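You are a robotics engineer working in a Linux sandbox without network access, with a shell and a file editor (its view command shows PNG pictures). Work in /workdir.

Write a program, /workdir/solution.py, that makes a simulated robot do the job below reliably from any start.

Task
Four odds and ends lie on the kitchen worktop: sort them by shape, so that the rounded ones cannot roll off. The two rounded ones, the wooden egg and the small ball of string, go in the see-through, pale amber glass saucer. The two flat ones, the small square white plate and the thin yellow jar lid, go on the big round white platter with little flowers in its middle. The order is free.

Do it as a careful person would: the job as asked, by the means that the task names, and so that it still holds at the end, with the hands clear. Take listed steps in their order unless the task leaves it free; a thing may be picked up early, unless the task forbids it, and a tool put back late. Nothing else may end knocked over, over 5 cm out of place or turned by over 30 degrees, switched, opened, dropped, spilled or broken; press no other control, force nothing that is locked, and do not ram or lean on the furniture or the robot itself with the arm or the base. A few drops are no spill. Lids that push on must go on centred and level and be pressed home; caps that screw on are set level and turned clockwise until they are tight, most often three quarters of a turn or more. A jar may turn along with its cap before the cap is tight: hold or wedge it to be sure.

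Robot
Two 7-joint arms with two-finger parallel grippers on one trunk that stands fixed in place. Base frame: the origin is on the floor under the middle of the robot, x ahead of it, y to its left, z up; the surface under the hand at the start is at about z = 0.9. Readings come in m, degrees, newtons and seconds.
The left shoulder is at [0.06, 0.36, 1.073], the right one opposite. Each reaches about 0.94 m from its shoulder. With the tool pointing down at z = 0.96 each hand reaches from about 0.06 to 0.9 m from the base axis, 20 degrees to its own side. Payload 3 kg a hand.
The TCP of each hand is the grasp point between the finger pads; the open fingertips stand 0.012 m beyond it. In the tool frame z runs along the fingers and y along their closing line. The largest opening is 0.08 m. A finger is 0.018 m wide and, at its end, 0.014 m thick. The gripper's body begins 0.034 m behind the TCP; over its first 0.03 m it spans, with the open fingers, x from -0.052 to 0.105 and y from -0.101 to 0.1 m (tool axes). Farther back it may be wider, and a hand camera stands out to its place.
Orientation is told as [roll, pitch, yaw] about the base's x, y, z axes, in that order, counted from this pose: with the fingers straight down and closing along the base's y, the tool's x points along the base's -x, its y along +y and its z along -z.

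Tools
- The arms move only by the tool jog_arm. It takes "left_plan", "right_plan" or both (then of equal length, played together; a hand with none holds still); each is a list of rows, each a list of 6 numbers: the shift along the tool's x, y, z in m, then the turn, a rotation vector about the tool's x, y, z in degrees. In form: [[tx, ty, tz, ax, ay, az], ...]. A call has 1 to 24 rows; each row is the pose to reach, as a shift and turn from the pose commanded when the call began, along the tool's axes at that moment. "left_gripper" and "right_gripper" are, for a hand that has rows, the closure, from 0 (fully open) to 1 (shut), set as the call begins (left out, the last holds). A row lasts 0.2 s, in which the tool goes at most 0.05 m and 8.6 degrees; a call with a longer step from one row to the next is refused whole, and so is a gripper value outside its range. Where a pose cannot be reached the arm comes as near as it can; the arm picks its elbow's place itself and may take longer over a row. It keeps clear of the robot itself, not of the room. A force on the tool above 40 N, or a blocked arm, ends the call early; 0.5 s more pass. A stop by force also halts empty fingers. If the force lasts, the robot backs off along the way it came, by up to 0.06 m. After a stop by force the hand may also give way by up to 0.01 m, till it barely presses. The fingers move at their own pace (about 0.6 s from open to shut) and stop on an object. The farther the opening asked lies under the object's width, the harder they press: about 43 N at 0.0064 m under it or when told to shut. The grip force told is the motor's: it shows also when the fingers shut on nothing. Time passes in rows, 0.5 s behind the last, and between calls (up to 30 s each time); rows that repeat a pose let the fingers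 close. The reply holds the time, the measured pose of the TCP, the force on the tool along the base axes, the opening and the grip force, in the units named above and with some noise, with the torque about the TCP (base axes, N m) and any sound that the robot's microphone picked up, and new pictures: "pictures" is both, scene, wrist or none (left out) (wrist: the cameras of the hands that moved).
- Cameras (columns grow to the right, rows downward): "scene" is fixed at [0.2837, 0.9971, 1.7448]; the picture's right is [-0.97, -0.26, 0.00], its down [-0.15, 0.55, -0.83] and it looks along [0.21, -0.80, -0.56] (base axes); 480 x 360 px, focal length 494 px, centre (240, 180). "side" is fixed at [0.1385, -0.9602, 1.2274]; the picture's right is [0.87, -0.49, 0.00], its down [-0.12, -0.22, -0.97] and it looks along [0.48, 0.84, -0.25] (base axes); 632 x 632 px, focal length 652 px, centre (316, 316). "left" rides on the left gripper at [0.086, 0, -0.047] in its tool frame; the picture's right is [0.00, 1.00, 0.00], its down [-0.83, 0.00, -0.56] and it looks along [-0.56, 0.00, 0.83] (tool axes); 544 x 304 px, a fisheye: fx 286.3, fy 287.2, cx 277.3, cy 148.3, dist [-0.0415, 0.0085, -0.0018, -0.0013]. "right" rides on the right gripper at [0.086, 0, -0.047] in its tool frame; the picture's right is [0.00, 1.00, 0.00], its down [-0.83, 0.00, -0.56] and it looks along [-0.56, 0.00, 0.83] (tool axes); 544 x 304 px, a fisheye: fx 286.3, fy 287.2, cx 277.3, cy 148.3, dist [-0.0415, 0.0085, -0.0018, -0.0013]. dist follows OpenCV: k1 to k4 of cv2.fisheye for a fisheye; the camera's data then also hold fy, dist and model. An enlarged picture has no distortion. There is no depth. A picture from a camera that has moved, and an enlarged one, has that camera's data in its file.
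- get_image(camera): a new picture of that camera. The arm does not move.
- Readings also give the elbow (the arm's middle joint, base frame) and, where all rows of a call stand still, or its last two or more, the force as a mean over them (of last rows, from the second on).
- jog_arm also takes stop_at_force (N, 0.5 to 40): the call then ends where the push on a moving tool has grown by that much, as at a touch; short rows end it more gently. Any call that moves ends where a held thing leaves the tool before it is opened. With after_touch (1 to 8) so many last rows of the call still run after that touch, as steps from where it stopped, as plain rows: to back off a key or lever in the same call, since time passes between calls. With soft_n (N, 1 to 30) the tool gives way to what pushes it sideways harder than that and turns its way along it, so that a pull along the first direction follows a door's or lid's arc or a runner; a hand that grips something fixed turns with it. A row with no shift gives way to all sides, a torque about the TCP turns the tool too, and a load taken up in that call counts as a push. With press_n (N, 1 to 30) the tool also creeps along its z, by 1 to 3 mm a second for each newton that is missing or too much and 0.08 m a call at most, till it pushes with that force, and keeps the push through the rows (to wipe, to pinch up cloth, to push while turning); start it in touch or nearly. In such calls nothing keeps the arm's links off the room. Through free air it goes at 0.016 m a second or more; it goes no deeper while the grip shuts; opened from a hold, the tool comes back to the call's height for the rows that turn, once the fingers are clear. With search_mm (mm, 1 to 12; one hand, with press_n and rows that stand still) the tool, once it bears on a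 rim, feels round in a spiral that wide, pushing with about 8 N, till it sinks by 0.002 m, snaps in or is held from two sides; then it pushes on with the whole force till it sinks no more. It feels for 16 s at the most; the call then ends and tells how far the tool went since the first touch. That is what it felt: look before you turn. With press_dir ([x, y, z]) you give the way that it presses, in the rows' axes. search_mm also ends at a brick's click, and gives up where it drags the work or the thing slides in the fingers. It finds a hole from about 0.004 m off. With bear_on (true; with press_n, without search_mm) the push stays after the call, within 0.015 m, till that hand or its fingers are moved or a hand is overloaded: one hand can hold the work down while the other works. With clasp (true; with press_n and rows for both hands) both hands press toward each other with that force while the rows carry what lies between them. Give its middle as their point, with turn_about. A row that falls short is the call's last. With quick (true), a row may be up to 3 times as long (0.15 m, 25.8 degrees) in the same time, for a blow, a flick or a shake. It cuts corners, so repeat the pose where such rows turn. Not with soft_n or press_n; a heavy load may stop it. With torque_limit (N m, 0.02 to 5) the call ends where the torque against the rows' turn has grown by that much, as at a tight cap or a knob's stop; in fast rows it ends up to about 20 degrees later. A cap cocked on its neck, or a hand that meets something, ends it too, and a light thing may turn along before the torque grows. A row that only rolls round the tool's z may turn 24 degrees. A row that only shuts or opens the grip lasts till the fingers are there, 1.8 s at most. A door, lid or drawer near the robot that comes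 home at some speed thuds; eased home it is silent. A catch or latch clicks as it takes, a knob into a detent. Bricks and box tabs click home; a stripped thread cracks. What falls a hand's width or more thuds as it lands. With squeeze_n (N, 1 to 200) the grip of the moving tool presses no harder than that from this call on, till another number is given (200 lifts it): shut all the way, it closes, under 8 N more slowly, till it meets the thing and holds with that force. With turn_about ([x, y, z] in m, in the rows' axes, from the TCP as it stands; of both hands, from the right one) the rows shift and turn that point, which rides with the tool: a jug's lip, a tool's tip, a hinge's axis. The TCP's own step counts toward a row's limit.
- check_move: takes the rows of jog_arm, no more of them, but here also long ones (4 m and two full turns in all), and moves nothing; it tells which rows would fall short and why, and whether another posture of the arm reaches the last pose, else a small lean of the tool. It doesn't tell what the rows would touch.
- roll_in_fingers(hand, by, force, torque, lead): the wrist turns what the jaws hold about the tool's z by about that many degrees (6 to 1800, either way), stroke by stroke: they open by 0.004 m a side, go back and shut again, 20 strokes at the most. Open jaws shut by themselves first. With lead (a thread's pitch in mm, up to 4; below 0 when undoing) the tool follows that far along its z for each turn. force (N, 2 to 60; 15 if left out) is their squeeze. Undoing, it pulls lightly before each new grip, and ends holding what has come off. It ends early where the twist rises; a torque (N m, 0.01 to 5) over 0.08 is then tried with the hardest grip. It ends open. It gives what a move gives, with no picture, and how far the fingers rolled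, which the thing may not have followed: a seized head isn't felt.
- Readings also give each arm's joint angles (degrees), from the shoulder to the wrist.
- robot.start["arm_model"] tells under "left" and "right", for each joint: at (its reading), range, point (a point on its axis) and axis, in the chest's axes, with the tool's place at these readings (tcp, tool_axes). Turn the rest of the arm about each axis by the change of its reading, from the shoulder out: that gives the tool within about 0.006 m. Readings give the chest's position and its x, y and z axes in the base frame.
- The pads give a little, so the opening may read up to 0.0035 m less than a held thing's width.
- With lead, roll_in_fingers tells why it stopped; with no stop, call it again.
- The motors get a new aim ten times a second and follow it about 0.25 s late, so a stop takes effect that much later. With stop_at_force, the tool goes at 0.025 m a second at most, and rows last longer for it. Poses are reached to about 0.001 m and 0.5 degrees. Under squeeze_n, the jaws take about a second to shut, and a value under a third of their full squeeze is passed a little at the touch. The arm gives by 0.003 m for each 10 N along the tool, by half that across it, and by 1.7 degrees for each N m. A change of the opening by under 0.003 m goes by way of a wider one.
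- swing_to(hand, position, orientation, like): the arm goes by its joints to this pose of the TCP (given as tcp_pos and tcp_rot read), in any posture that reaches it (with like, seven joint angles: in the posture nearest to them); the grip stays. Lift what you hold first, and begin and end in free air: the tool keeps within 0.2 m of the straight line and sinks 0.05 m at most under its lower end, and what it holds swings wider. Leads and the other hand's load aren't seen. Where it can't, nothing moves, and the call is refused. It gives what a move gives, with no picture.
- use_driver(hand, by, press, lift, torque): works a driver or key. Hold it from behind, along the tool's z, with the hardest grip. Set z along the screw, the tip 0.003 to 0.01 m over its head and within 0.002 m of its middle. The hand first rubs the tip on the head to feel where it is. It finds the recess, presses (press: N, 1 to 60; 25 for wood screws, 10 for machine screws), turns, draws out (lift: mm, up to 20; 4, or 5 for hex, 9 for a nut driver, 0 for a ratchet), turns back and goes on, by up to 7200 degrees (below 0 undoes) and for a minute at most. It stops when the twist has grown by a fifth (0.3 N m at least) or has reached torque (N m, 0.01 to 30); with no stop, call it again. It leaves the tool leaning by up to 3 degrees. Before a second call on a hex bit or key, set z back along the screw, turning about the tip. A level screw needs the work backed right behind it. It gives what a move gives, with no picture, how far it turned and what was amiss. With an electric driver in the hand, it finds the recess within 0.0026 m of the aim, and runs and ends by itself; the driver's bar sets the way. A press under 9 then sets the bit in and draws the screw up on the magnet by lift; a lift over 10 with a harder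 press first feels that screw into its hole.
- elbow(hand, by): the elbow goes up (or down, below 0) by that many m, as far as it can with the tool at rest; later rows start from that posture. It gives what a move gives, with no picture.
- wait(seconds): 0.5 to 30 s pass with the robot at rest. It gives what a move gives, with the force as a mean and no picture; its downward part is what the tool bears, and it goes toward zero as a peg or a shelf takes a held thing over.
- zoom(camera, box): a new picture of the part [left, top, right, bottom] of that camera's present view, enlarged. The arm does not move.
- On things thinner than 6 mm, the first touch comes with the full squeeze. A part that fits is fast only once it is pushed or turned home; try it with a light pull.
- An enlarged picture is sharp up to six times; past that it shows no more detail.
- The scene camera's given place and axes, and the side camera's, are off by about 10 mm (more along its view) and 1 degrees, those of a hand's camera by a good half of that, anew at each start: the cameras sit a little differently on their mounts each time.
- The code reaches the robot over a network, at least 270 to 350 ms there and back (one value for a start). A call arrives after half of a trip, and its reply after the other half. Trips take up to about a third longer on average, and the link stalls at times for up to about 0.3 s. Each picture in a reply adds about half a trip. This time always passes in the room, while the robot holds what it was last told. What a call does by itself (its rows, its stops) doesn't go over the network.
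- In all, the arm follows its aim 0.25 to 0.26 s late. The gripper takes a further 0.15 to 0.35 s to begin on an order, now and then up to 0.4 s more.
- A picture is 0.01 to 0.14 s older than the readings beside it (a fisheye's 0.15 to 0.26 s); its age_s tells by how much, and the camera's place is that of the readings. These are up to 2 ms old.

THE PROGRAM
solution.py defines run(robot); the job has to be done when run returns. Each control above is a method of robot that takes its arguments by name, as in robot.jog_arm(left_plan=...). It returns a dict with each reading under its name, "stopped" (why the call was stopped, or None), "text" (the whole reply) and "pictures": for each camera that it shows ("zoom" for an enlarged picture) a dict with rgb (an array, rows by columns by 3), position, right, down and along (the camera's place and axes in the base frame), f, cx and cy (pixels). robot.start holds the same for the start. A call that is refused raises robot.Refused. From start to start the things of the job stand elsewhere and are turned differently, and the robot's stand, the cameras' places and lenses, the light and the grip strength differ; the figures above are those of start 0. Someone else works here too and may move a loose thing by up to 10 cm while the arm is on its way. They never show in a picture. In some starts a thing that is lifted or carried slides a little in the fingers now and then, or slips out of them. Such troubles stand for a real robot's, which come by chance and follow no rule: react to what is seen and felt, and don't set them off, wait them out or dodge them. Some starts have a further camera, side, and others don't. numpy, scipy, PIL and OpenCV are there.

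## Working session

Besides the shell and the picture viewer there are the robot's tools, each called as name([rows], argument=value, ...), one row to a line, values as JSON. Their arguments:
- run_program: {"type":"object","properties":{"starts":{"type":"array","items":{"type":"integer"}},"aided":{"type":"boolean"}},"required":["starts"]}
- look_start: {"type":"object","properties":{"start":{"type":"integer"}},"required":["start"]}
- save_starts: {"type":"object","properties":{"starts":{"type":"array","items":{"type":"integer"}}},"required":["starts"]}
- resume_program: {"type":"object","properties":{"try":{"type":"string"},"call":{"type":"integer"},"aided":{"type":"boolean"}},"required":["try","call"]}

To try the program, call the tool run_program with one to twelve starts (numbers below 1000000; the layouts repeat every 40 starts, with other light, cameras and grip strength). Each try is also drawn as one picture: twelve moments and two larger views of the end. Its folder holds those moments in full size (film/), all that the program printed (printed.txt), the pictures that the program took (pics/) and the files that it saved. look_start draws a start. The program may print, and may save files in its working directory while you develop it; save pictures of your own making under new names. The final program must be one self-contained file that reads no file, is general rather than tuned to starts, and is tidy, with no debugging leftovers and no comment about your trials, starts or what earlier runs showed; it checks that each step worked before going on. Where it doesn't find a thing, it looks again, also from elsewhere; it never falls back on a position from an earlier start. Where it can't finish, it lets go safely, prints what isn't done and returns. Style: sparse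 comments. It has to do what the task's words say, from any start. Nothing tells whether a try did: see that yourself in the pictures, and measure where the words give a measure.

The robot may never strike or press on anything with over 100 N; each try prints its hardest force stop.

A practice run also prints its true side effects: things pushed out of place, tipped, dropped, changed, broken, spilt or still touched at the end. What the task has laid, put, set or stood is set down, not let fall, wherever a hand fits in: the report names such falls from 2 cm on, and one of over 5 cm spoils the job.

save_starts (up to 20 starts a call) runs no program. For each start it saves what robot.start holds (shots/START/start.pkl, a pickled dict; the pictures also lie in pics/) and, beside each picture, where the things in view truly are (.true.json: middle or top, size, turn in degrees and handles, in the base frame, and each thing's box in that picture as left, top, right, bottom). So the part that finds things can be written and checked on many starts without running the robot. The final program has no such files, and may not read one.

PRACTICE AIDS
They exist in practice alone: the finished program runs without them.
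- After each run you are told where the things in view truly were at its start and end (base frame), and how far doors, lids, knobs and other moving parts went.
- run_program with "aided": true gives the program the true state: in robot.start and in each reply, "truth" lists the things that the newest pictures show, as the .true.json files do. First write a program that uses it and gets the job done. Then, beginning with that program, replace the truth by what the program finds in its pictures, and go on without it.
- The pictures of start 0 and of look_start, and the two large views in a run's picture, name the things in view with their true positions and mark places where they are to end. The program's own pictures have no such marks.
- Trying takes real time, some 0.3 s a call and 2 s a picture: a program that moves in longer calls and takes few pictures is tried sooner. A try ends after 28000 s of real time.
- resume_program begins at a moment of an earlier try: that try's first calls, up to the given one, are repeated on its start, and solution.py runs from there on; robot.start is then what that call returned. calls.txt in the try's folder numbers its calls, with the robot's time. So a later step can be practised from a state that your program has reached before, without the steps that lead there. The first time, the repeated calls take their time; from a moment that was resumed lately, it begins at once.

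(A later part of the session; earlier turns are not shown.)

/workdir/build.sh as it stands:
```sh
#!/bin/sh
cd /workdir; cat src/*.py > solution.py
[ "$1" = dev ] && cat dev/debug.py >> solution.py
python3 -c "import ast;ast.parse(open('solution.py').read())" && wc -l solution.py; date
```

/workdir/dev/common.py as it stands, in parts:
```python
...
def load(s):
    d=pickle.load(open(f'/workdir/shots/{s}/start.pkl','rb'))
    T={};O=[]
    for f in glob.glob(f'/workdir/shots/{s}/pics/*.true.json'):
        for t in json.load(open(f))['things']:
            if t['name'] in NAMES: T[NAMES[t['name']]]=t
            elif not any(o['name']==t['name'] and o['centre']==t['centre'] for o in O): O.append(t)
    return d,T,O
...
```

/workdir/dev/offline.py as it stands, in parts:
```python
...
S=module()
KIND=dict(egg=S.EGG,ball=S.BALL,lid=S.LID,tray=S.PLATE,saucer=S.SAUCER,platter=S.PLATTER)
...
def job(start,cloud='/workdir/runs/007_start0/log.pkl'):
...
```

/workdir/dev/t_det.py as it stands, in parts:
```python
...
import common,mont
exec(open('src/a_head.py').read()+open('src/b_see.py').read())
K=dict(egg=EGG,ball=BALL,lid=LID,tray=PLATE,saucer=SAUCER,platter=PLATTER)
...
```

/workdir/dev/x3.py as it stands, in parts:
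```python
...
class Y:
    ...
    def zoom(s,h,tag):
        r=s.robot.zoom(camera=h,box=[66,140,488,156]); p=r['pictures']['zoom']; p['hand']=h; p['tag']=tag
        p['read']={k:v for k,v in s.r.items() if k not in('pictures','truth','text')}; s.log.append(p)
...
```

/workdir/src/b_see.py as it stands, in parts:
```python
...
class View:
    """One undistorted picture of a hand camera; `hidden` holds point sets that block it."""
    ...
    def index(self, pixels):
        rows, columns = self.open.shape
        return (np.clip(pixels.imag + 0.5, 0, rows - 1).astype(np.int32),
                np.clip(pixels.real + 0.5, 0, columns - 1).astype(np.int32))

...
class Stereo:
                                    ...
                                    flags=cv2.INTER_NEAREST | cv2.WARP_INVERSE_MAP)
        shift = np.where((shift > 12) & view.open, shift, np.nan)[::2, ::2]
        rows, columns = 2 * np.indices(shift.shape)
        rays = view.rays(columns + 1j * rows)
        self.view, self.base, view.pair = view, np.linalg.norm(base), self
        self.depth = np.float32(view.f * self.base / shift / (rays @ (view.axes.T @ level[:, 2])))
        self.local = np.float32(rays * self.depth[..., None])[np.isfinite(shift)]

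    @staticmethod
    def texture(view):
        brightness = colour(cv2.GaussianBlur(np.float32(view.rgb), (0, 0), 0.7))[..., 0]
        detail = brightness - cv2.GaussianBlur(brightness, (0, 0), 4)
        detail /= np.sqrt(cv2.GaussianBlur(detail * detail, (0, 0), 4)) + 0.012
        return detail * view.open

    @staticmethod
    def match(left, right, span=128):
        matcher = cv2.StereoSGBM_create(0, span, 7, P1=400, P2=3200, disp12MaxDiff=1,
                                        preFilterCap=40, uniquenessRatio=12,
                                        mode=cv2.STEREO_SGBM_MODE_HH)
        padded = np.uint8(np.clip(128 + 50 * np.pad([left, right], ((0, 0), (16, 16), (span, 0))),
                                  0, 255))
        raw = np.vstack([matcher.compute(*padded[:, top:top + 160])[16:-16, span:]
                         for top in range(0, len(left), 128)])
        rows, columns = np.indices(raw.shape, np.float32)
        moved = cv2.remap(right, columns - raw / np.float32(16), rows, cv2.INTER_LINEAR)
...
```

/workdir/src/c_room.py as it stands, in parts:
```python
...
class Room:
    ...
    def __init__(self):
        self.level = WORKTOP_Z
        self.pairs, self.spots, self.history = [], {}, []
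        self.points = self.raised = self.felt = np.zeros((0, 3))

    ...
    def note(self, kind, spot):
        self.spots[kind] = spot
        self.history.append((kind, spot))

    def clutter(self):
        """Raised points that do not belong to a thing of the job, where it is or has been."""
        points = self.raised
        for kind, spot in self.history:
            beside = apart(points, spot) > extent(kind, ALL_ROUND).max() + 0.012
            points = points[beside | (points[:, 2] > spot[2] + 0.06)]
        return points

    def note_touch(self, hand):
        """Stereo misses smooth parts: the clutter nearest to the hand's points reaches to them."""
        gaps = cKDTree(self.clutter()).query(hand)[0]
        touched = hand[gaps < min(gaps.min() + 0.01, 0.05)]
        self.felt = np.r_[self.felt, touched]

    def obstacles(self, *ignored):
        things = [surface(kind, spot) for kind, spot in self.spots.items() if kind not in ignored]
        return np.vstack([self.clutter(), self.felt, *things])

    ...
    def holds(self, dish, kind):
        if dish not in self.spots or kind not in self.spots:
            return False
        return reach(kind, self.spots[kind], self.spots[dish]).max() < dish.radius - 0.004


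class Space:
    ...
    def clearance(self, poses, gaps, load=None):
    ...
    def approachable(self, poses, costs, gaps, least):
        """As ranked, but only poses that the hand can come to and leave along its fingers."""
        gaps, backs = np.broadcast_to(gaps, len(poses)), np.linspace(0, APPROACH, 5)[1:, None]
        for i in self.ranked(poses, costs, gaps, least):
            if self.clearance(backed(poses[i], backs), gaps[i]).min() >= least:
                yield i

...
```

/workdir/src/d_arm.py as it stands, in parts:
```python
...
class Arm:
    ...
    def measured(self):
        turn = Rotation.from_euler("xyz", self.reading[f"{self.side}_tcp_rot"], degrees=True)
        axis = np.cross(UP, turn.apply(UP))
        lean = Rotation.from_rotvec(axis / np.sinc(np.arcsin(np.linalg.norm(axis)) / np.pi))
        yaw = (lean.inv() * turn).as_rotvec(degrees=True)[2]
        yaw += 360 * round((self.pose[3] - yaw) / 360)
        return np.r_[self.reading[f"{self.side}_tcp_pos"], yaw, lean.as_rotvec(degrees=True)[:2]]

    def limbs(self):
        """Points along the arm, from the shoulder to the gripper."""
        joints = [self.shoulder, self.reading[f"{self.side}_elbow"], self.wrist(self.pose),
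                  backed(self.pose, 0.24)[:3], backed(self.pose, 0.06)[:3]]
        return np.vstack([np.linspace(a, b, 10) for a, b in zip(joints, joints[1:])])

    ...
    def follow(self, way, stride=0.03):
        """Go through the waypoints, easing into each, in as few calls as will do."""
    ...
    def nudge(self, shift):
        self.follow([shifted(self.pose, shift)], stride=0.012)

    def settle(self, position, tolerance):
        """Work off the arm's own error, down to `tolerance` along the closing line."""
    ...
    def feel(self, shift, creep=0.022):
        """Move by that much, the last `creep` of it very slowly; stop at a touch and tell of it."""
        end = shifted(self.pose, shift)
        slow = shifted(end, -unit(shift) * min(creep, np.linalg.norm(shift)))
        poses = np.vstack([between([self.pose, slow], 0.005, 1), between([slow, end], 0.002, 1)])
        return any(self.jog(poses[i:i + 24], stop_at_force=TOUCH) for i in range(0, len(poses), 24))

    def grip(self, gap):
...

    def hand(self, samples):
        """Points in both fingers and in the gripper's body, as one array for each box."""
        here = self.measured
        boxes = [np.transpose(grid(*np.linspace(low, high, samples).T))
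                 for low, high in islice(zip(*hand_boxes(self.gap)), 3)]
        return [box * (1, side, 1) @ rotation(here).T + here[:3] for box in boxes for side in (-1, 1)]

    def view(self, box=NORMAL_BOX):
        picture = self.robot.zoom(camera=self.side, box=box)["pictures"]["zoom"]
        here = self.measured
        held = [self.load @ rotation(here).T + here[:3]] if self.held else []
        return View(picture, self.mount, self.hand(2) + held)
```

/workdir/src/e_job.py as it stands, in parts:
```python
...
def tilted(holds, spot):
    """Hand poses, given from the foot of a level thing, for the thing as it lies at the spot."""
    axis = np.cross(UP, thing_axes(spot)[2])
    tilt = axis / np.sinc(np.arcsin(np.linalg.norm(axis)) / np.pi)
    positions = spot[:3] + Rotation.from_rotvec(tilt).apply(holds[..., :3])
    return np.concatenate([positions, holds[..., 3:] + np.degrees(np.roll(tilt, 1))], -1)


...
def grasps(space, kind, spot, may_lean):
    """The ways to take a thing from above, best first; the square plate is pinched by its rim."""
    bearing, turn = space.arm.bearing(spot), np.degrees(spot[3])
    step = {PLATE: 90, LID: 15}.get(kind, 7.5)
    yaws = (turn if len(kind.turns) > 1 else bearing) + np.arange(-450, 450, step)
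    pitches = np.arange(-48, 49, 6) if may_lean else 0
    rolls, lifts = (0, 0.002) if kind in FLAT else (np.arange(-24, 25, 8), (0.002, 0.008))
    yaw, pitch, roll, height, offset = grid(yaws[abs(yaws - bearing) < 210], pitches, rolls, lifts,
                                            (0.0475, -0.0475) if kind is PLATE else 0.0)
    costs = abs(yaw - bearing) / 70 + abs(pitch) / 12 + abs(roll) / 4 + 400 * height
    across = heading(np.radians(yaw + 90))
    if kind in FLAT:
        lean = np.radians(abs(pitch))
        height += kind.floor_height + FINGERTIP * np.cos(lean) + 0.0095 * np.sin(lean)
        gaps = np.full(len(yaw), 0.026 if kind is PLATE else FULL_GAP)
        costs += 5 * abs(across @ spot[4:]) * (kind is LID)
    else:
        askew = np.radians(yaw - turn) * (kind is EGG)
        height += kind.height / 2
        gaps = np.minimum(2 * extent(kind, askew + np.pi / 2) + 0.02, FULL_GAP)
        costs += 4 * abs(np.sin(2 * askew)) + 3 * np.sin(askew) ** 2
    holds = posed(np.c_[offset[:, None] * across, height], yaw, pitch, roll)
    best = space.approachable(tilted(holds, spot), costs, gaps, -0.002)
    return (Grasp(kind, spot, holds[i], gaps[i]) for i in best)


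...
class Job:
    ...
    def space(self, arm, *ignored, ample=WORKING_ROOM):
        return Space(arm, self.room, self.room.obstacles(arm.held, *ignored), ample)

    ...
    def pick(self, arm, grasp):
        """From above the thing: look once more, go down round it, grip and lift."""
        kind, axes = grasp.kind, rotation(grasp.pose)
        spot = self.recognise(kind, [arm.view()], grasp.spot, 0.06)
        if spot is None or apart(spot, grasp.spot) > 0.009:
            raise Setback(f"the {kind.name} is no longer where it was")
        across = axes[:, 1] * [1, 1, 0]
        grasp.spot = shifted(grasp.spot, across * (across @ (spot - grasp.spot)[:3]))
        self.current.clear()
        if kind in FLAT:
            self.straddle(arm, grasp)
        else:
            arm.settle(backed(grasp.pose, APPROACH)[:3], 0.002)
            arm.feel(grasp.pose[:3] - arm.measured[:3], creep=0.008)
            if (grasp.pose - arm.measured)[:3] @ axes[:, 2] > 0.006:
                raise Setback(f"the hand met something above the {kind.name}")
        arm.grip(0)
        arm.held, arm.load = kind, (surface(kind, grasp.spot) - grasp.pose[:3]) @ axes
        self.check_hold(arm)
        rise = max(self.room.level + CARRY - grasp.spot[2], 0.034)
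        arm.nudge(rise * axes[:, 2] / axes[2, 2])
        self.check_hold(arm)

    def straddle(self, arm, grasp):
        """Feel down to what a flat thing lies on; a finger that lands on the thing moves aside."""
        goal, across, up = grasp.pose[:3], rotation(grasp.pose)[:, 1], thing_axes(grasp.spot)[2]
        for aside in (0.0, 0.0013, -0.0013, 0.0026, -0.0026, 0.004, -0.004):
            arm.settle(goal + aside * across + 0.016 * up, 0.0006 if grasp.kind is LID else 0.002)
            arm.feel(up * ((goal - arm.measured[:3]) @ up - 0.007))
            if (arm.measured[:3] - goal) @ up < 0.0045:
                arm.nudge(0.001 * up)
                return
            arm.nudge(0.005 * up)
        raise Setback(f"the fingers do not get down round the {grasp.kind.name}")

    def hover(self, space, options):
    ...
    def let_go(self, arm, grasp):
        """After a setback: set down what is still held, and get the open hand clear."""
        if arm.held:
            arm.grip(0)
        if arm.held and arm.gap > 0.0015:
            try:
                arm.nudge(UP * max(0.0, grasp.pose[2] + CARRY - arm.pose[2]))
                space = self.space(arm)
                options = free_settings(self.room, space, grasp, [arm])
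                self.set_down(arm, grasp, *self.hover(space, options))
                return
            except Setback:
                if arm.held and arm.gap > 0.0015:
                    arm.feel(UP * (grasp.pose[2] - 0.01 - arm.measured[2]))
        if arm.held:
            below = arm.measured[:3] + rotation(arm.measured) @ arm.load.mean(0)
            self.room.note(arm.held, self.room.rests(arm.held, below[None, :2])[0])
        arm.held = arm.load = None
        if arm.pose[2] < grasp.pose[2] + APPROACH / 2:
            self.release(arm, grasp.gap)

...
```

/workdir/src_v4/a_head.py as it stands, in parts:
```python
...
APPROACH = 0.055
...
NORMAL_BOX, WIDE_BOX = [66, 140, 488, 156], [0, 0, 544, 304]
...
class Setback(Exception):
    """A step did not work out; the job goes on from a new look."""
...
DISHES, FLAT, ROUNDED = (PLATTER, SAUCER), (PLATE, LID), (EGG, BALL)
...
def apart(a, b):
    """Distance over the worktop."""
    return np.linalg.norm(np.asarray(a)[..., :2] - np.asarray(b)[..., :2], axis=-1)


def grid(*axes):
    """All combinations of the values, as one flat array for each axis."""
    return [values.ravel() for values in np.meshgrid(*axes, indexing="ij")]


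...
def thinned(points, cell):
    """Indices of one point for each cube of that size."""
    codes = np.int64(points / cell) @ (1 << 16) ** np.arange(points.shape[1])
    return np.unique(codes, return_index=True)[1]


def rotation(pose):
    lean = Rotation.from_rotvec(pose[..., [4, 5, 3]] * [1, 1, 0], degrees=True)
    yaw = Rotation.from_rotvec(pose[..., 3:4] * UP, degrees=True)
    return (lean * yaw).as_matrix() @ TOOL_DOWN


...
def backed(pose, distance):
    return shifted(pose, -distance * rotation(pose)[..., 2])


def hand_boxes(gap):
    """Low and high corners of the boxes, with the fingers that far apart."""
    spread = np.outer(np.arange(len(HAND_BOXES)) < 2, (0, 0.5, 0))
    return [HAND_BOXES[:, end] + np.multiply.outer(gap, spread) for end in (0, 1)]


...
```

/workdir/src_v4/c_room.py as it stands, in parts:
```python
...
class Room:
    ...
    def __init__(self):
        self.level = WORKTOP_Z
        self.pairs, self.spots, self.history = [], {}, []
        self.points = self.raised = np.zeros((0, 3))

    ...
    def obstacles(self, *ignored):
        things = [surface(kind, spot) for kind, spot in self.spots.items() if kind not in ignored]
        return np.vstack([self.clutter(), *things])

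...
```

```bash
cd /workdir && python3 - <<'EOF'
def sub(p,old,new):
    s=open(p).read(); assert s.count(old)==1,(p,old,s.count(old)); open(p,'w').write(s.replace(old,new))
c='src/c_room.py'; e='src/e_job.py'; d='src/d_arm.py'; a='src/a_head.py'; b='src/b_see.py'
s=open(e).read()
old=s[s.index("        if kind in FLAT:\n            self.straddle"):s.index("        arm.grip(0)\n        arm.held, arm.load = kind")]
sub(e,old,'''        if not (self.straddle if kind in FLAT else self.descend)(arm, grasp):
            self.room.note_touch(np.vstack(arm.hand(15)))
            arm.follow([backed(grasp.pose, APPROACH)], stride=0.01)
            raise Setback(f"the hand met something on its way down to the {kind.name}")
''')
sub(e,'''    def straddle(self, arm, grasp):
''','''    @staticmethod
    def descend(arm, grasp):
        """Feel down along the fingers; tell whether they got round the thing."""
        arm.settle(backed(grasp.pose, APPROACH)[:3], 0.002)
        arm.feel(grasp.pose[:3] - arm.measured[:3], creep=0.008)
        return (grasp.pose - arm.measured)[:3] @ rotation(grasp.pose)[:, 2] < 0.006

    @staticmethod
    def straddle(arm, grasp):
''')
sub(e,'''                arm.nudge(0.001 * up)
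                return
''','''                arm.nudge(0.001 * up)
                return True
''')
sub(e,'''        raise Setback(f"the fingers do not get down round the {grasp.kind.name}")
''','''        return False
''')
sub(c,"self.felt = np.r_[self.felt, touched]","self.felt = np.r_[self.felt, touched[thinned(touched, 0.004)]]")
sub(d,'''        here = self.measured
        boxes = [np.transpose(grid(*np.linspace(low, high, samples).T))
                 for low, high in islice(zip(*hand_boxes(self.gap)), 3)]
        return [box * (1, side, 1) @ rotation(here).T + here[:3] for box in boxes for side in (-1, 1)]
''','''        boxes = [np.transpose(grid(*np.linspace(low, high, samples).T))
                 for low, high in islice(zip(*hand_boxes(self.gap)), 4)]
        return [self.in_base_frame(box * (1, side, 1)) for box in boxes for side in (-1, 1)]
''')
sub(d,'''        here = self.measured
        held = [self.load @ rotation(here).T + here[:3]] if self.held else []
''','''        held = [self.in_base_frame(self.load)] if self.held else []
''')
sub(d,'''    def limbs(self):
''','''    def in_base_frame(self, points):
        return points @ rotation(self.measured).T + self.measured[:3]

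    def limbs(self):
''')
sub(e,'''            below = arm.measured[:3] + rotation(arm.measured) @ arm.load.mean(0)
''','''            below = arm.in_base_frame(arm.load.mean(0))
''')
EOF
cat > dev/t_felt.py <<'EOF'
import sys; sys.path.insert(0,'/workdir/dev')
from offline import *
L=pickle.load(open('runs/011_start72/log.pkl','rb')); st=L['states'][0]
J,T=job(32); K={k.name:k for k in KIND.values()}
J.room.raised=st['raised'].astype(float); J.room.history=[]; J.room.spots={}
for n,s in st['history']: J.room.note(K[n],s)
arm=J.arms[1]
def show():
    sp=J.space(arm,S.BALL)
    for g in S.islice(S.grasps(sp,S.BALL,J.room.spots[S.BALL],True),4): print(g.pose.round(3),sp.clearance(g.pose[None],g.gap).round(3))
show()
pose=st['poses'][1]; type(arm).measured=property(lambda s:pose); arm.reading=dict(arm.reading,right_finger_gap=0.059)
J.room.note_touch(np.vstack(arm.hand(15))); print(len(J.room.felt),J.room.felt.min(0).round(3),J.room.felt.max(0).round(3))
show()
EOF
python3 dev/t_felt.py;  awk 'length>100{print FILENAME":"FNR": "$0}' src/*.py
```

```text
[  0.921  -0.156   0.923   5.835  11.008 -29.031] [0.011]
[  0.921  -0.156   0.923  -1.665   7.125 -30.22 ] [0.007]
[ 9.21000e-01 -1.56000e-01  9.23000e-01  1.85835e+02  3.66000e+00
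 -3.58140e+01] [0.008]
[  0.921  -0.156   0.929   5.835   3.66  -35.814] [0.008]
83 [ 0.845 -0.201  0.939] [ 0.918 -0.066  1.008]
[  0.921  -0.156   0.929 -31.665  -2.131 -33.933] [0.]
```

```bash
cd /workdir && python3 - <<'EOF'
def sub(p,old,new):
    s=open(p).read(); assert s.count(old)==1,(p,old,s.count(old)); open(p,'w').write(s.replace(old,new))
c='src/c_room.py'; e='src/e_job.py'; d='src/d_arm.py'; a='src/a_head.py'; b='src/b_see.py'
s=open(c).read()
sub(c,s[s.index("    def note_touch"):s.index("    def obstacles")],"")
sub(c,"self.points = self.raised = self.felt = np","self.points = self.raised = np")
sub(c,"self.clutter(), self.felt, *things","self.clutter(), *things")
sub(c,"self.pairs, self.spots, self.history = [], {}, []","self.pairs, self.spots, self.history, self.blocked_grasps = [], {}, [], []")
sub(e,"self.room.note_touch(np.vstack(arm.hand(15)))","self.room.blocked_grasps.append(grasp.pose)")
sub(e,'''    best = space.approachable(tilted(holds, spot), costs, gaps, -0.002)
''','''    poses = tilted(holds, spot)
    for blocked in space.room.blocked_grasps:
        alike = (rotation(poses)[..., 1] @ rotation(blocked)[:, 1]) ** 20
        costs += 15 * alike * (apart(poses, blocked) < 0.02)
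    best = space.approachable(poses, costs, gaps, -0.002)
''')
s=open(d).read()
sub(d,s[s.index("    def hand(self"):],'''    def view(self, box=NORMAL_BOX):
        picture = self.robot.zoom(camera=self.side, box=box)["pictures"]["zoom"]
        parts = [np.transpose(grid(*zip(low, high))) * (1, side, 1)
                 for low, high in islice(zip(*hand_boxes(self.gap)), 3) for side in (-1, 1)]
        parts += [self.load] if self.held else []
        return View(picture, self.mount, map(self.in_base_frame, parts))
''')
s=open('dev/t_felt.py').read()
s=s[:s.index("pose=st['poses']")]+'''
for i in range(4):
    g=next(S.grasps(J.space(arm,S.BALL),S.BALL,J.room.spots[S.BALL],True)); print('try',g.pose.round(3).tolist(),J.space(arm,S.BALL).clearance(g.pose[None],g.gap).round(3)); J.room.blocked_grasps.append(g.pose)
'''
open('dev/t_felt.py','w').write(s)
EOF
python3 dev/t_felt.py;  awk 'length>100{print FILENAME":"FNR": "$0}' src/*.py
```

```text
[  0.921  -0.156   0.923   5.835  11.008 -29.031] [0.011]
[  0.921  -0.156   0.923  -1.665   7.125 -30.22 ] [0.007]
[ 9.21000e-01 -1.56000e-01  9.23000e-01  1.85835e+02  3.66000e+00
 -3.58140e+01] [0.008]
[  0.921  -0.156   0.929   5.835   3.66  -35.814] [0.008]
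try [0.921, -0.156, 0.923, 5.835, 11.008, -29.031] [0.011]
try [0.921, -0.156, 0.929, -24.165, 2.317, -33.921] [0.008]
try [0.921, -0.156, 0.923, 20.835, 3.193, -30.884] [0.004]
try [0.921, -0.156, 0.923, 28.335, 24.128, -27.89] [-0.001]
```

```bash
cd /workdir && ./build.sh dev; rm -rf runs/00[3-8]_start*/pics
```

```text
1458 solution.py
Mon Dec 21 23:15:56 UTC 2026
```

run_program(starts=[50,112,42,46,75,41,45,49], aided=true)

```text
start 50: the program ran to its end; ended at 395 s after 181 calls; force stops 0; side effects: none; picture: runs/012_start50/film.png
truly, at the start (base frame, m): darning egg middle [0.757, -0.226, 0.92], turned 95.0 degrees; amber glass saucer middle [0.66, -0.02, 0.911], turned -176.0 degrees; small ball of kitchen string middle [0.922, -0.142, 0.921], turned -84.0 degrees; pulp tray middle [0.6, -0.21, 0.905], turned -180.0 degrees; floral cake platter middle [0.703, -0.428, 0.911], turned -180.0 degrees; spare jar lid middle [0.571, 0.293, 0.905], turned 44.0 degrees; cheese cube middle [0.66, 0.44, 0.919], turned 162.0 degrees; cheese cube middle [0.71, 0.44, 0.919], turned -171.0 degrees; murex shell middle [0.858, 0.016, 0.963], turned -118.0 degrees; small cheese board middle [0.71, 0.44, 0.904], turned -90.0 degrees; cheese cube middle [0.76, 0.44, 0.919], turned 171.0 degrees; wicker table mat middle [0.87, 0.035, 0.904], turned -180.0 degrees; cheese grater crank middle [0.737, 0.555, 1.042], turned to -0.1 degrees (shut 0.0, open 360.0); washing machine spin dial middle [0.539, 0.214, 0.774], turned to -0.0 degrees (shut 0.0, open 90.0); washing machine temperature dial middle [0.539, 0.139, 0.774], turned to -0.0 degrees (shut 0.0, open 210.0); washing machine start button middle [0.544, 0.294, 0.772], slid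 to -0.0 (shut 0.0, open 0.004)
truly, at the end (base frame, m): darning egg middle [0.685, -0.012, 0.925], turned 109.0 degrees; amber glass saucer middle [0.66, -0.02, 0.911], turned -176.0 degrees; small ball of kitchen string middle [0.624, -0.015, 0.926], turned -35.0 degrees; pulp tray middle [0.703, -0.468, 0.911], turned -180.0 degrees; floral cake platter middle [0.703, -0.428, 0.911], turned 180.0 degrees; spare jar lid middle [0.703, -0.372, 0.911], turned 89.0 degrees; cheese cube middle [0.66, 0.44, 0.919], turned 162.0 degrees; upturned steel saucepan middle [0.52, -0.663, 0.962], turned 156.0 degrees; cheese saucer middle [0.64, 0.57, 0.907], turned -90.0 degrees; dishwasher programme dial middle [0.539, -0.429, 0.782], turned to 0.0 degrees (shut 0.0, open 210.0); left tilt-out flap middle [0.266, -0.563, 0.787], turned to -0.0 degrees (shut 0.0, open 40.0); cheese grater crank middle [0.737, 0.555, 1.042], turned to -0.1 degrees (shut 0.0, open 360.0); cheese cube middle [0.71, 0.44, 0.919], turned -171.0 degrees; small cheese board middle [0.71, 0.44, 0.904], turned -90.0 degrees
truly, parts that move: cheese grater crank turns from 0 (shut) to 360 (open) degrees: -0.1 at the start, -0.1 to -0.1 on the way, -0.1 at the end; washing machine spin dial turns from 0 (shut) to 90 (open) degrees: -0 at the start, -0 to -0 on the way, -0 at the end; washing machine temperature dial turns from 0 (shut) to 210 (open) degrees: -0 at the start, -0 to -0 on the way, -0 at the end; washing machine start button slides from 0 (shut) to 4 (open) mm: -0 at the start, -0 to -0 on the way, -0 at the end; dishwasher programme dial turns from 0 (shut) to 210 (open) degrees: 0 at the start, 0 to 0 on the way, 0 at the end; left tilt-out flap turns from 0 (shut) to 40 (open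) degrees: -0 at the start, -0 to -0 on the way, -0 at the end; washing machine programme dial turns from 0 (shut) to 210 (open) degrees: -0 at the start, -0 to -0 on the way, -0 at the end; dishwasher load dial turns from 0 (shut) to 90 (open) degrees: 0 at the start, 0 to 0 on the way, 0 at the end
Done: the square plate lies in its place, the platter.
Done: the yellow lid lies in its place, the platter.
Done: the wooden egg lies in its place, the glass saucer.
Done: the ball of string lies in its place, the glass saucer.

start 112: the program ran to its end; ended at 437 s after 188 calls; force stops 0; side effects: conch was pushed out of place; picture: runs/012_start112/film.png
truly, at the start (base frame, m): darning egg middle [0.802, -0.213, 0.92], turned -30.0 degrees; amber glass saucer middle [0.684, 0.069, 0.911], turned -145.0 degrees; small ball of kitchen string middle [0.923, -0.155, 0.921], turned -96.0 degrees; pulp tray middle [0.659, -0.212, 0.905], turned -86.0 degrees; floral cake platter middle [0.753, -0.428, 0.911], turned -180.0 degrees; spare jar lid middle [0.637, 0.311, 0.905], turned -84.0 degrees; dishwasher programme dial middle [0.589, -0.429, 0.782], turned to 0.0 degrees (shut 0.0, open 210.0); dishwasher load dial middle [0.589, -0.149, 0.768], turned to 0.0 degrees (shut 0.0, open 90.0); upturned steel saucepan middle [0.57, -0.663, 0.962], turned 156.0 degrees; washing machine temperature dial middle [0.589, 0.139, 0.774], turned to -0.0 degrees (shut 0.0, open 210.0); washing machine programme dial middle [0.589, 0.044, 0.772], turned to -0.0 degrees (shut 0.0, open 210.0); washing machine spin dial middle [0.589, 0.214, 0.774], turned to -0.0 degrees (shut 0.0, open 90.0); dishwasher start button middle [0.594, -0.094, 0.755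], slid to -0.0 (shut 0.0, open 0.004); honey dipper middle [0.919, -0.555, 1.087], turned -140.0 degrees
truly, at the end (base frame, m): darning egg middle [0.694, 0.092, 0.925], turned -30.0 degrees; amber glass saucer middle [0.684, 0.069, 0.911], turned -145.0 degrees; small ball of kitchen string middle [0.656, 0.055, 0.926], turned -65.0 degrees; pulp tray middle [0.754, -0.467, 0.911], turned -86.0 degrees; floral cake platter middle [0.753, -0.428, 0.911], turned 180.0 degrees; spare jar lid middle [0.754, -0.37, 0.911], turned -54.0 degrees; left tilt-out flap middle [0.316, -0.563, 0.787], turned to -0.0 degrees (shut 0.0, open 40.0); upturned steel saucepan middle [0.57, -0.663, 0.962], turned 156.0 degrees; cheese cube middle [0.71, 0.44, 0.919], turned 162.0 degrees
truly, parts that move: dishwasher programme dial turns from 0 (shut) to 210 (open) degrees: 0 at the start, 0 to 0 on the way, 0 at the end; dishwasher load dial turns from 0 (shut) to 90 (open) degrees: 0 at the start, 0 to 0 on the way, 0 at the end; washing machine temperature dial turns from 0 (shut) to 210 (open) degrees: -0 at the start, -0 to -0 on the way, -0 at the end; washing machine programme dial turns from 0 (shut) to 210 (open) degrees: -0 at the start, -0 to -0 on the way, -0 at the end; washing machine spin dial turns from 0 (shut) to 90 (open) degrees: -0 at the start, -0 to -0 on the way, -0 at the end; dishwasher start button slides from 0 (shut) to 4 (open) mm: -0 at the start, -0 to -0 on the way, -0 at the end; washing machine start button slides from 0 (shut) to 4 (open) mm: -0 at the start, -0 to -0 on the way, -0 at the end; left tilt-out flap turns from 0 (shut) to 40 (open) degrees: -0 at the start, -0 to -0 on the way, -0 at the end
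Setback: the square plate is not in the fingers.
Done: the square plate lies in its place, the platter.
Done: the yellow lid lies in its place, the platter.
Done: the wooden egg lies in its place, the glass saucer.
Done: the ball of string lies in its place, the glass saucer.

start 42: the program ran to its end; ended at 415 s after 185 calls; force stops 0; side effects: none; picture: runs/012_start42/film.png
truly, at the start (base frame, m): darning egg middle [0.778, -0.207, 0.92], turned 45.0 degrees; amber glass saucer middle [0.626, -0.01, 0.911], turned -103.0 degrees; small ball of kitchen string middle [0.895, -0.313, 0.921], turned -69.0 degrees; pulp tray middle [0.639, -0.204, 0.905], turned 105.0 degrees; floral cake platter middle [0.703, -0.428, 0.911], turned 180.0 degrees; spare jar lid middle [0.682, 0.282, 0.905], turned -1.0 degrees; murex shell middle [0.858, 0.015, 0.963], turned -118.0 degrees; honey dipper middle [0.868, -0.555, 1.087], turned -140.0 degrees; wicker table mat middle [0.87, 0.035, 0.904], turned 180.0 degrees; upturned steel saucepan middle [0.519, -0.663, 0.962], turned 156.0 degrees; washing machine temperature dial middle [0.539, 0.139, 0.774], turned to -0.0 degrees (shut 0.0, open 210.0); dishwasher programme dial middle [0.539, -0.429, 0.782], turned to 0.0 degrees (shut 0.0, open 210.0); washing machine programme dial middle [0.539, 0.044, 0.772], turned to -0.0 degrees (shut 0.0, open 210.0)
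truly, at the end (base frame, m): darning egg middle [0.61, 0.008, 0.925], turned 45.0 degrees; amber glass saucer middle [0.626, -0.01, 0.911], turned -103.0 degrees; small ball of kitchen string middle [0.661, -0.024, 0.926], turned -66.0 degrees; pulp tray middle [0.703, -0.464, 0.911], turned 90.0 degrees; floral cake platter middle [0.703, -0.428, 0.911], turned 180.0 degrees; spare jar lid middle [0.704, -0.372, 0.911], turned 26.0 degrees; cheese cube middle [0.66, 0.44, 0.919], turned 162.0 degrees; upturned steel saucepan middle [0.519, -0.663, 0.962], turned 156.0 degrees; cheese saucer middle [0.64, 0.57, 0.907], turned -90.0 degrees; dishwasher programme dial middle [0.539, -0.429, 0.782], turned to 0.0 degrees (shut 0.0, open 210.0); left tilt-out flap middle [0.265, -0.563, 0.787], turned to -0.0 degrees (shut 0.0, open 40.0); cheese grater crank middle [0.737, 0.555, 1.042], turned to -0.1 degrees (shut 0.0, open 360.0); cheese cube middle [0.71, 0.44, 0.919], turned -171.0 degrees; small cheese board middle [0.71, 0.44, 0.904], turned -90.0 degrees
truly, parts that move: washing machine temperature dial turns from 0 (shut) to 210 (open) degrees: -0 at the start, -0 to -0 on the way, -0 at the end; dishwasher programme dial turns from 0 (shut) to 210 (open) degrees: 0 at the start, 0 to 0 on the way, 0 at the end; washing machine programme dial turns from 0 (shut) to 210 (open) degrees: -0 at the start, -0 to -0 on the way, -0 at the end; washing machine spin dial turns from 0 (shut) to 90 (open) degrees: -0 at the start, -0 to -0 on the way, -0 at the end; left tilt-out flap turns from 0 (shut) to 40 (open) degrees: -0 at the start, -0 to -0 on the way, -0 at the end; cheese grater crank turns from 0 (shut) to 360 (open) degrees: -0.1 at the start, -0.1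 to -0.1 on the way, -0.1 at the end; washing machine start button slides from 0 (shut) to 4 (open) mm: -0 at the start, -0 to -0 on the way, -0 at the end; dishwasher load dial turns from 0 (shut) to 90 (open) degrees: 0 at the start, 0 to 0 on the way, 0 at the end
Setback: the left arm did not get through: stopped in row 6 (left hand): the held thing left the tool; the commanded pose is now the measured one.
Done: the square plate lies in its place, the platter.
Done: the yellow lid lies in its place, the platter.
Done: the wooden egg lies in its place, the glass saucer.
Done: the ball of string lies in its place, the glass saucer.

start 46: the program ran to its end; ended at 341 s after 151 calls; force stops 0; side effects: none; picture: runs/012_start46/film.png
truly, at the start (base frame, m): darning egg middle [0.702, -0.216, 0.92], turned 153.0 degrees; amber glass saucer middle [0.612, -0.043, 0.911], turned 173.0 degrees; small ball of kitchen string middle [0.891, -0.35, 0.921], turned 94.0 degrees; pulp tray middle [0.6, -0.21, 0.905], turned -180.0 degrees; floral cake platter middle [0.703, -0.428, 0.911], turned -180.0 degrees; spare jar lid middle [0.572, 0.13, 0.905], turned 27.0 degrees; upturned steel saucepan middle [0.52, -0.663, 0.962], turned 156.0 degrees; murex shell middle [0.858, 0.016, 0.963], turned -118.0 degrees; washing machine temperature dial middle [0.539, 0.139, 0.774], turned to -0.0 degrees (shut 0.0, open 210.0); washing machine programme dial middle [0.539, 0.044, 0.772], turned to -0.0 degrees (shut 0.0, open 210.0); washing machine spin dial middle [0.539, 0.214, 0.774], turned to -0.0 degrees (shut 0.0, open 90.0); dishwasher programme dial middle [0.539, -0.429, 0.782], turned to 0.0 degrees (shut 0.0, open 210.0); wicker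 table mat middle [0.87, 0.035, 0.904], turned -180.0 degrees; cheese cube middle [0.66, 0.44, 0.919], turned 162.0 degrees; washing machine start button middle [0.544, 0.294, 0.772], slid to -0.0 (shut 0.0, open 0.004)
truly, at the end (base frame, m): darning egg middle [0.623, -0.019, 0.925], turned 153.0 degrees; amber glass saucer middle [0.612, -0.043, 0.911], turned 173.0 degrees; small ball of kitchen string middle [0.59, -0.065, 0.926], turned -176.0 degrees; pulp tray middle [0.731, -0.4, 0.911], turned 135.0 degrees; floral cake platter middle [0.703, -0.428, 0.911], turned 180.0 degrees; spare jar lid middle [0.664, -0.467, 0.911], turned 27.0 degrees; cheese cube middle [0.66, 0.44, 0.919], turned 162.0 degrees; upturned steel saucepan middle [0.52, -0.663, 0.962], turned 156.0 degrees; cheese saucer middle [0.64, 0.57, 0.907], turned -90.0 degrees; dishwasher programme dial middle [0.539, -0.429, 0.782], turned to 0.0 degrees (shut 0.0, open 210.0); cheese grater crank middle [0.737, 0.555, 1.042], turned to -0.1 degrees (shut 0.0, open 360.0); left tilt-out flap middle [0.266, -0.563, 0.787], turned to -0.0 degrees (shut 0.0, open 40.0); cheese cube middle [0.71, 0.44, 0.919], turned -171.0 degrees; small cheese board middle [0.71, 0.44, 0.904], turned -90.0 degrees
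truly, parts that move: washing machine temperature dial turns from 0 (shut) to 210 (open) degrees: -0 at the start, -0 to -0 on the way, -0 at the end; washing machine programme dial turns from 0 (shut) to 210 (open) degrees: -0 at the start, -0 to -0 on the way, -0 at the end; washing machine spin dial turns from 0 (shut) to 90 (open) degrees: -0 at the start, -0 to -0 on the way, -0 at the end; dishwasher programme dial turns from 0 (shut) to 210 (open) degrees: 0 at the start, 0 to 0 on the way, 0 at the end; washing machine start button slides from 0 (shut) to 4 (open) mm: -0 at the start, -0 to -0 on the way, -0 at the end; left tilt-out flap turns from 0 (shut) to 40 (open) degrees: -0 at the start, -0 to -0 on the way, -0 at the end; cheese grater crank turns from 0 (shut) to 360 (open) degrees: -0.1 at the start, -0.1 to -0.1 on the way, -0.1 at the end; dishwasher load dial turns from 0 (shut) to 90 (open) degrees: 0 at the start, 0 to 0 on the way, 0 at the end
Done: the square plate lies in its place, the platter.
Done: the yellow lid lies in its place, the platter.
Done: the wooden egg lies in its place, the glass saucer.
Done: the ball of string lies in its place, the glass saucer.

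start 75: the program ran to its end; ended at 447 s after 180 calls; force stops 0; side effects: none; picture: runs/012_start75/film.png
truly, at the start (base frame, m): darning egg middle [0.847, -0.148, 0.92], turned -180.0 degrees; amber glass saucer middle [0.683, -0.063, 0.911], turned 180.0 degrees; small ball of kitchen string middle [0.886, -0.232, 0.921], turned 152.0 degrees; pulp tray middle [0.65, -0.21, 0.905], turned -180.0 degrees; floral cake platter middle [0.753, -0.428, 0.911], turned -180.0 degrees; spare jar lid middle [0.63, 0.286, 0.905], turned -67.0 degrees; upturned steel saucepan middle [0.57, -0.663, 0.962], turned 156.0 degrees; dishwasher programme dial middle [0.589, -0.429, 0.782], turned to 0.0 degrees (shut 0.0, open 210.0)
truly, at the end (base frame, m): darning egg middle [0.703, -0.045, 0.925], turned -176.0 degrees; amber glass saucer middle [0.683, -0.063, 0.911], turned -180.0 degrees; small ball of kitchen string middle [0.666, -0.083, 0.926], turned 167.0 degrees; pulp tray middle [0.781, -0.402, 0.911], turned 135.0 degrees; floral cake platter middle [0.753, -0.428, 0.911], turned -180.0 degrees; spare jar lid middle [0.712, -0.469, 0.911], turned -63.0 degrees; left tilt-out flap middle [0.316, -0.563, 0.787], turned to -0.0 degrees (shut 0.0, open 40.0); upturned steel saucepan middle [0.57, -0.663, 0.962], turned 156.0 degrees; cheese cube middle [0.71, 0.44, 0.919], turned 162.0 degrees
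truly, parts that move: dishwasher programme dial turns from 0 (shut) to 210 (open) degrees: 0 at the start, 0 to 0 on the way, 0 at the end; left tilt-out flap turns from 0 (shut) to 40 (open) degrees: -0 at the start, -0 to -0 on the way, -0 at the end; washing machine temperature dial turns from 0 (shut) to 210 (open) degrees: -0 at the start, -0 to -0 on the way, -0 at the end; washing machine start button slides from 0 (shut) to 4 (open) mm: -0 at the start, -0 to -0 on the way, -0 at the end; washing machine spin dial turns from 0 (shut) to 90 (open) degrees: -0 at the start, -0 to -0 on the way, -0 at the end; cheese grater crank turns from 0 (shut) to 360 (open) degrees: -0.1 at the start, -0.1 to -0.1 on the way, -0.1 at the end; dishwasher load dial turns from 0 (shut) to 90 (open) degrees: 0 at the start, 0 to 0 on the way, 0 at the end; dishwasher start button slides from 0 (shut) to 4 (open) mm: -0 at the start, -0 to -0 on the way, -0 at the end
Done: the square plate lies in its place, the platter.
Done: the yellow lid lies in its place, the platter.
Done: the wooden egg lies in its place, the glass saucer.
Done: the ball of string lies in its place, the glass saucer.

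start 41: the program ran to its end; ended at 349 s after 161 calls; force stops 0; side effects: none; picture: runs/012_start41/film.png
truly, at the start (base frame, m): darning egg middle [0.45, 0.336, 0.92], turned 136.0 degrees; amber glass saucer middle [0.382, 0.467, 0.911], turned -52.0 degrees; small ball of kitchen string middle [0.711, 0.428, 0.921], turned -96.0 degrees; pulp tray middle [0.573, 0.276, 0.905], turned -135.0 degrees; floral cake platter middle [0.8, 0.194, 0.911], turned -135.0 degrees; spare jar lid middle [0.315, 0.638, 0.905], turned -170.0 degrees; murex shell middle [0.596, 0.618, 0.963], turned -73.0 degrees; wicker table mat middle [0.59, 0.64, 0.904], turned -135.0 degrees; washing machine programme dial middle [0.35, 0.413, 0.772], turned to -0.0 degrees (shut 0.0, open 210.0); washing machine temperature dial middle [0.283, 0.48, 0.774], turned to -0.0 degrees (shut 0.0, open 210.0); washing machine spin dial middle [0.23, 0.533, 0.774], turned to -0.0 degrees (shut 0.0, open 90.0); dishwasher programme dial middle [0.685, 0.078, 0.782], turned to 0.0 degrees (shut 0.0, open 210.0); dishwasher start button middle [0.451, 0.318, 0.755], slid to -0.0 (shut 0.0, open 0.004); cheese cube middle [0.156, 0.778, 0.919], turned -153.0 degrees; upturned steel saucepan middle [0.836, -0.102, 0.962], turned -159.0 degrees; cheese cube middle [0.191, 0.813, 0.919], turned -126.0 degrees
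truly, at the end (base frame, m): darning egg middle [0.399, 0.485, 0.925], turned 134.0 degrees; amber glass saucer middle [0.382, 0.467, 0.911], turned -52.0 degrees; small ball of kitchen string middle [0.349, 0.453, 0.926], turned -81.0 degrees; pulp tray middle [0.772, 0.168, 0.911], turned -135.0 degrees; floral cake platter middle [0.8, 0.194, 0.911], turned -135.0 degrees; spare jar lid middle [0.825, 0.257, 0.911], turned -162.0 degrees; murex shell middle [0.596, 0.618, 0.963], turned -73.0 degrees; washing machine programme dial middle [0.35, 0.413, 0.772], turned to -0.0 degrees (shut 0.0, open 210.0); washing machine temperature dial middle [0.283, 0.48, 0.774], turned to -0.0 degrees (shut 0.0, open 210.0); right tilt-out flap middle [0.249, -0.546, 0.787], turned to -0.0 degrees (shut 0.0, open 40.0); wicker table mat middle [0.59, 0.64, 0.904], turned -135.0 degrees; dishwasher start button middle [0.451, 0.318, 0.755], slid to -0.0 (shut 0.0, open 0.004); dishwasher load dial middle [0.487, 0.276, 0.768], turned to 0.0 degrees (shut 0.0, open 90.0); washing machine spin dial middle [0.23, 0.533, 0.774], turned to -0.0 degrees (shut 0.0, open 90.0)
truly, parts that move: washing machine programme dial turns from 0 (shut) to 210 (open) degrees: -0 at the start, -0 to -0 on the way, -0 at the end; washing machine temperature dial turns from 0 (shut) to 210 (open) degrees: -0 at the start, -0 to -0 on the way, -0 at the end; washing machine spin dial turns from 0 (shut) to 90 (open) degrees: -0 at the start, -0 to -0 on the way, -0 at the end; dishwasher programme dial turns from 0 (shut) to 210 (open) degrees: 0 at the start, 0 to 0 on the way, 0 at the end; dishwasher start button slides from 0 (shut) to 4 (open) mm: -0 at the start, -0 to -0 on the way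, -0 at the end; right tilt-out flap turns from 0 (shut) to 40 (open) degrees: -0 at the start, -0 to -0 on the way, -0 at the end; dishwasher load dial turns from 0 (shut) to 90 (open) degrees: 0 at the start, 0 to 0 on the way, 0 at the end; left tilt-out flap turns from 0 (shut) to 40 (open) degrees: -0 at the start, -0 to -0 on the way, -0 at the end
Setback: the left arm did not get through: stopped in row 6 (left hand): the held thing left the tool; the commanded pose is now the measured one.
Done: the square plate lies in its place, the platter.
Done: the yellow lid lies in its place, the platter.
Done: the wooden egg lies in its place, the glass saucer.
Done: the ball of string lies in its place, the glass saucer.

start 45: the program ran to its end; ended at 419 s after 195 calls; force stops 0; side effects: darning egg tipped; picture: runs/012_start45/film.png
truly, at the start (base frame, m): darning egg middle [0.763, -0.236, 0.92], turned -97.0 degrees; amber glass saucer middle [0.67, -0.05, 0.911], turned -9.0 degrees; small ball of kitchen string middle [0.919, -0.237, 0.921], turned -101.0 degrees; pulp tray middle [0.65, -0.26, 0.905], turned -180.0 degrees; floral cake platter middle [0.753, -0.478, 0.911], turned -180.0 degrees; spare jar lid middle [0.657, 0.104, 0.905], turned -108.0 degrees; washing machine temperature dial middle [0.589, 0.089, 0.774], turned to -0.0 degrees (shut 0.0, open 210.0)
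truly, at the end (base frame, m): darning egg middle [0.721, -0.057, 0.925], turned 154.0 degrees; amber glass saucer middle [0.725, -0.053, 0.911], turned -7.0 degrees; small ball of kitchen string middle [0.759, -0.034, 0.926], turned -99.0 degrees; pulp tray middle [0.752, -0.516, 0.911], turned 180.0 degrees; floral cake platter middle [0.753, -0.478, 0.911], turned -180.0 degrees; spare jar lid middle [0.753, -0.419, 0.911], turned -63.0 degrees; cheese cube middle [0.71, 0.39, 0.919], turned 162.0 degrees; cheese saucer middle [0.69, 0.52, 0.907], turned -90.0 degrees; left tilt-out flap middle [0.316, -0.613, 0.787], turned to -0.0 degrees (shut 0.0, open 40.0)
truly, parts that move: washing machine temperature dial turns from 0 (shut) to 210 (open) degrees: -0 at the start, -0 to -0 on the way, -0 at the end; left tilt-out flap turns from 0 (shut) to 40 (open) degrees: -0 at the start, -0 to -0 on the way, -0 at the end; washing machine spin dial turns from 0 (shut) to 90 (open) degrees: -0 at the start, -0 to -0 on the way, -0 at the end; cheese grater crank turns from 0 (shut) to 360 (open) degrees: -0.1 at the start, -0.1 to -0.1 on the way, -0.1 at the end; washing machine start button slides from 0 (shut) to 4 (open) mm: -0 at the start, -0 to -0 on the way, -0 at the end; detergent drawer slides from 0 (shut) to 150 (open) mm: 0 at the start, 0 to 0 on the way, 0 at the end; dishwasher programme dial turns from 0 (shut) to 210 (open) degrees: 0 at the start, 0 to 0 on the way, 0 at the end; dishwasher load dial turns from 0 (shut) to 90 (open) degrees: 0 at the start, 0 to 0 on the way, 0 at the end
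Setback: the right arm did not get through: stopped in row 11 (right hand): the held thing left the tool; the commanded pose is now the measured one.
Setback: the right arm did not get through: stopped in row 6 (right hand): the held thing left the tool; the commanded pose is now the measured one.
Setback: the right arm did not get through: stopped in row 14 (right hand): the held thing left the tool; the commanded pose is now the measured one.
Done: the square plate lies in its place, the platter.
Done: the yellow lid lies in its place, the platter.
Done: the wooden egg lies in its place, the glass saucer.
Done: the ball of string lies in its place, the glass saucer.

start 49: the program ran to its end; ended at 410 s after 194 calls; force stops 0; side effects: none; picture: runs/012_start49/film.png
truly, at the start (base frame, m): darning egg middle [0.698, -0.251, 0.92], turned 16.0 degrees; amber glass saucer middle [0.633, -0.113, 0.911], turned 180.0 degrees; small ball of kitchen string middle [0.87, -0.232, 0.921], turned 55.0 degrees; pulp tray middle [0.6, -0.26, 0.905], turned -180.0 degrees; floral cake platter middle [0.703, -0.478, 0.911], turned -180.0 degrees; spare jar lid middle [0.58, 0.239, 0.905], turned -7.0 degrees; washing machine temperature dial middle [0.539, 0.089, 0.774], turned to -0.0 degrees (shut 0.0, open 210.0); murex shell middle [0.858, -0.034, 0.963], turned -118.0 degrees; washing machine spin dial middle [0.539, 0.164, 0.774], turned to -0.0 degrees (shut 0.0, open 90.0); cheese cube middle [0.66, 0.39, 0.919], turned 162.0 degrees; washing machine programme dial middle [0.539, -0.006, 0.772], turned to -0.0 degrees (shut 0.0, open 210.0); cheese cube middle [0.71, 0.39, 0.919], turned -171.0 degrees; washing machine start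 button middle [0.544, 0.244, 0.772], slid to -0.0 (shut 0.0, open 0.004); wicker table mat middle [0.87, -0.015, 0.904], turned -180.0 degrees; small cheese board middle [0.71, 0.39, 0.904], turned -90.0 degrees; cheese cube middle [0.76, 0.39, 0.919], turned 171.0 degrees
truly, at the end (base frame, m): darning egg middle [0.608, -0.112, 0.925], turned 61.0 degrees; amber glass saucer middle [0.633, -0.113, 0.911], turned 180.0 degrees; small ball of kitchen string middle [0.657, -0.102, 0.926], turned 60.0 degrees; pulp tray middle [0.741, -0.477, 0.911], turned -180.0 degrees; floral cake platter middle [0.703, -0.478, 0.911], turned -180.0 degrees; spare jar lid middle [0.645, -0.476, 0.911], turned -47.0 degrees; cheese cube middle [0.66, 0.39, 0.919], turned 162.0 degrees; cheese saucer middle [0.64, 0.52, 0.907], turned -90.0 degrees; cheese grater crank middle [0.737, 0.505, 1.042], turned to -0.1 degrees (shut 0.0, open 360.0); cheese cube middle [0.71, 0.39, 0.919], turned -171.0 degrees; upturned steel saucepan middle [0.52, -0.713, 0.962], turned 156.0 degrees; dishwasher programme dial middle [0.539, -0.479, 0.782], turned to 0.0 degrees (shut 0.0, open 210.0); small cheese board middle [0.71, 0.39, 0.904], turned -90.0 degrees
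truly, parts that move: washing machine temperature dial turns from 0 (shut) to 210 (open) degrees: -0 at the start, -0 to -0 on the way, -0 at the end; washing machine spin dial turns from 0 (shut) to 90 (open) degrees: -0 at the start, -0 to -0 on the way, -0 at the end; washing machine programme dial turns from 0 (shut) to 210 (open) degrees: -0 at the start, -0 to -0 on the way, -0 at the end; washing machine start button slides from 0 (shut) to 4 (open) mm: -0 at the start, -0 to -0 on the way, -0 at the end; cheese grater crank turns from 0 (shut) to 360 (open) degrees: -0.1 at the start, -0.1 to -0.1 on the way, -0.1 at the end; dishwasher programme dial turns from 0 (shut) to 210 (open) degrees: 0 at the start, 0 to 0 on the way, 0 at the end; detergent drawer slides from 0 (shut) to 150 (open) mm: 0 at the start, 0 to 0 on the way, 0 at the end; dishwasher load dial turns from 0 (shut) to 90 (open) degrees: 0 at the start, 0 to 0 on the way, 0 at the end
Setback: the wooden egg is no longer where it was.
Setback: the right arm did not get through: stopped in row 6 (right hand): the held thing left the tool; the commanded pose is now the measured one.
Done: the square plate lies in its place, the platter.
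Done: the yellow lid lies in its place, the platter.
Done: the wooden egg lies in its place, the glass saucer.
Done: the ball of string lies in its place, the glass saucer.
```

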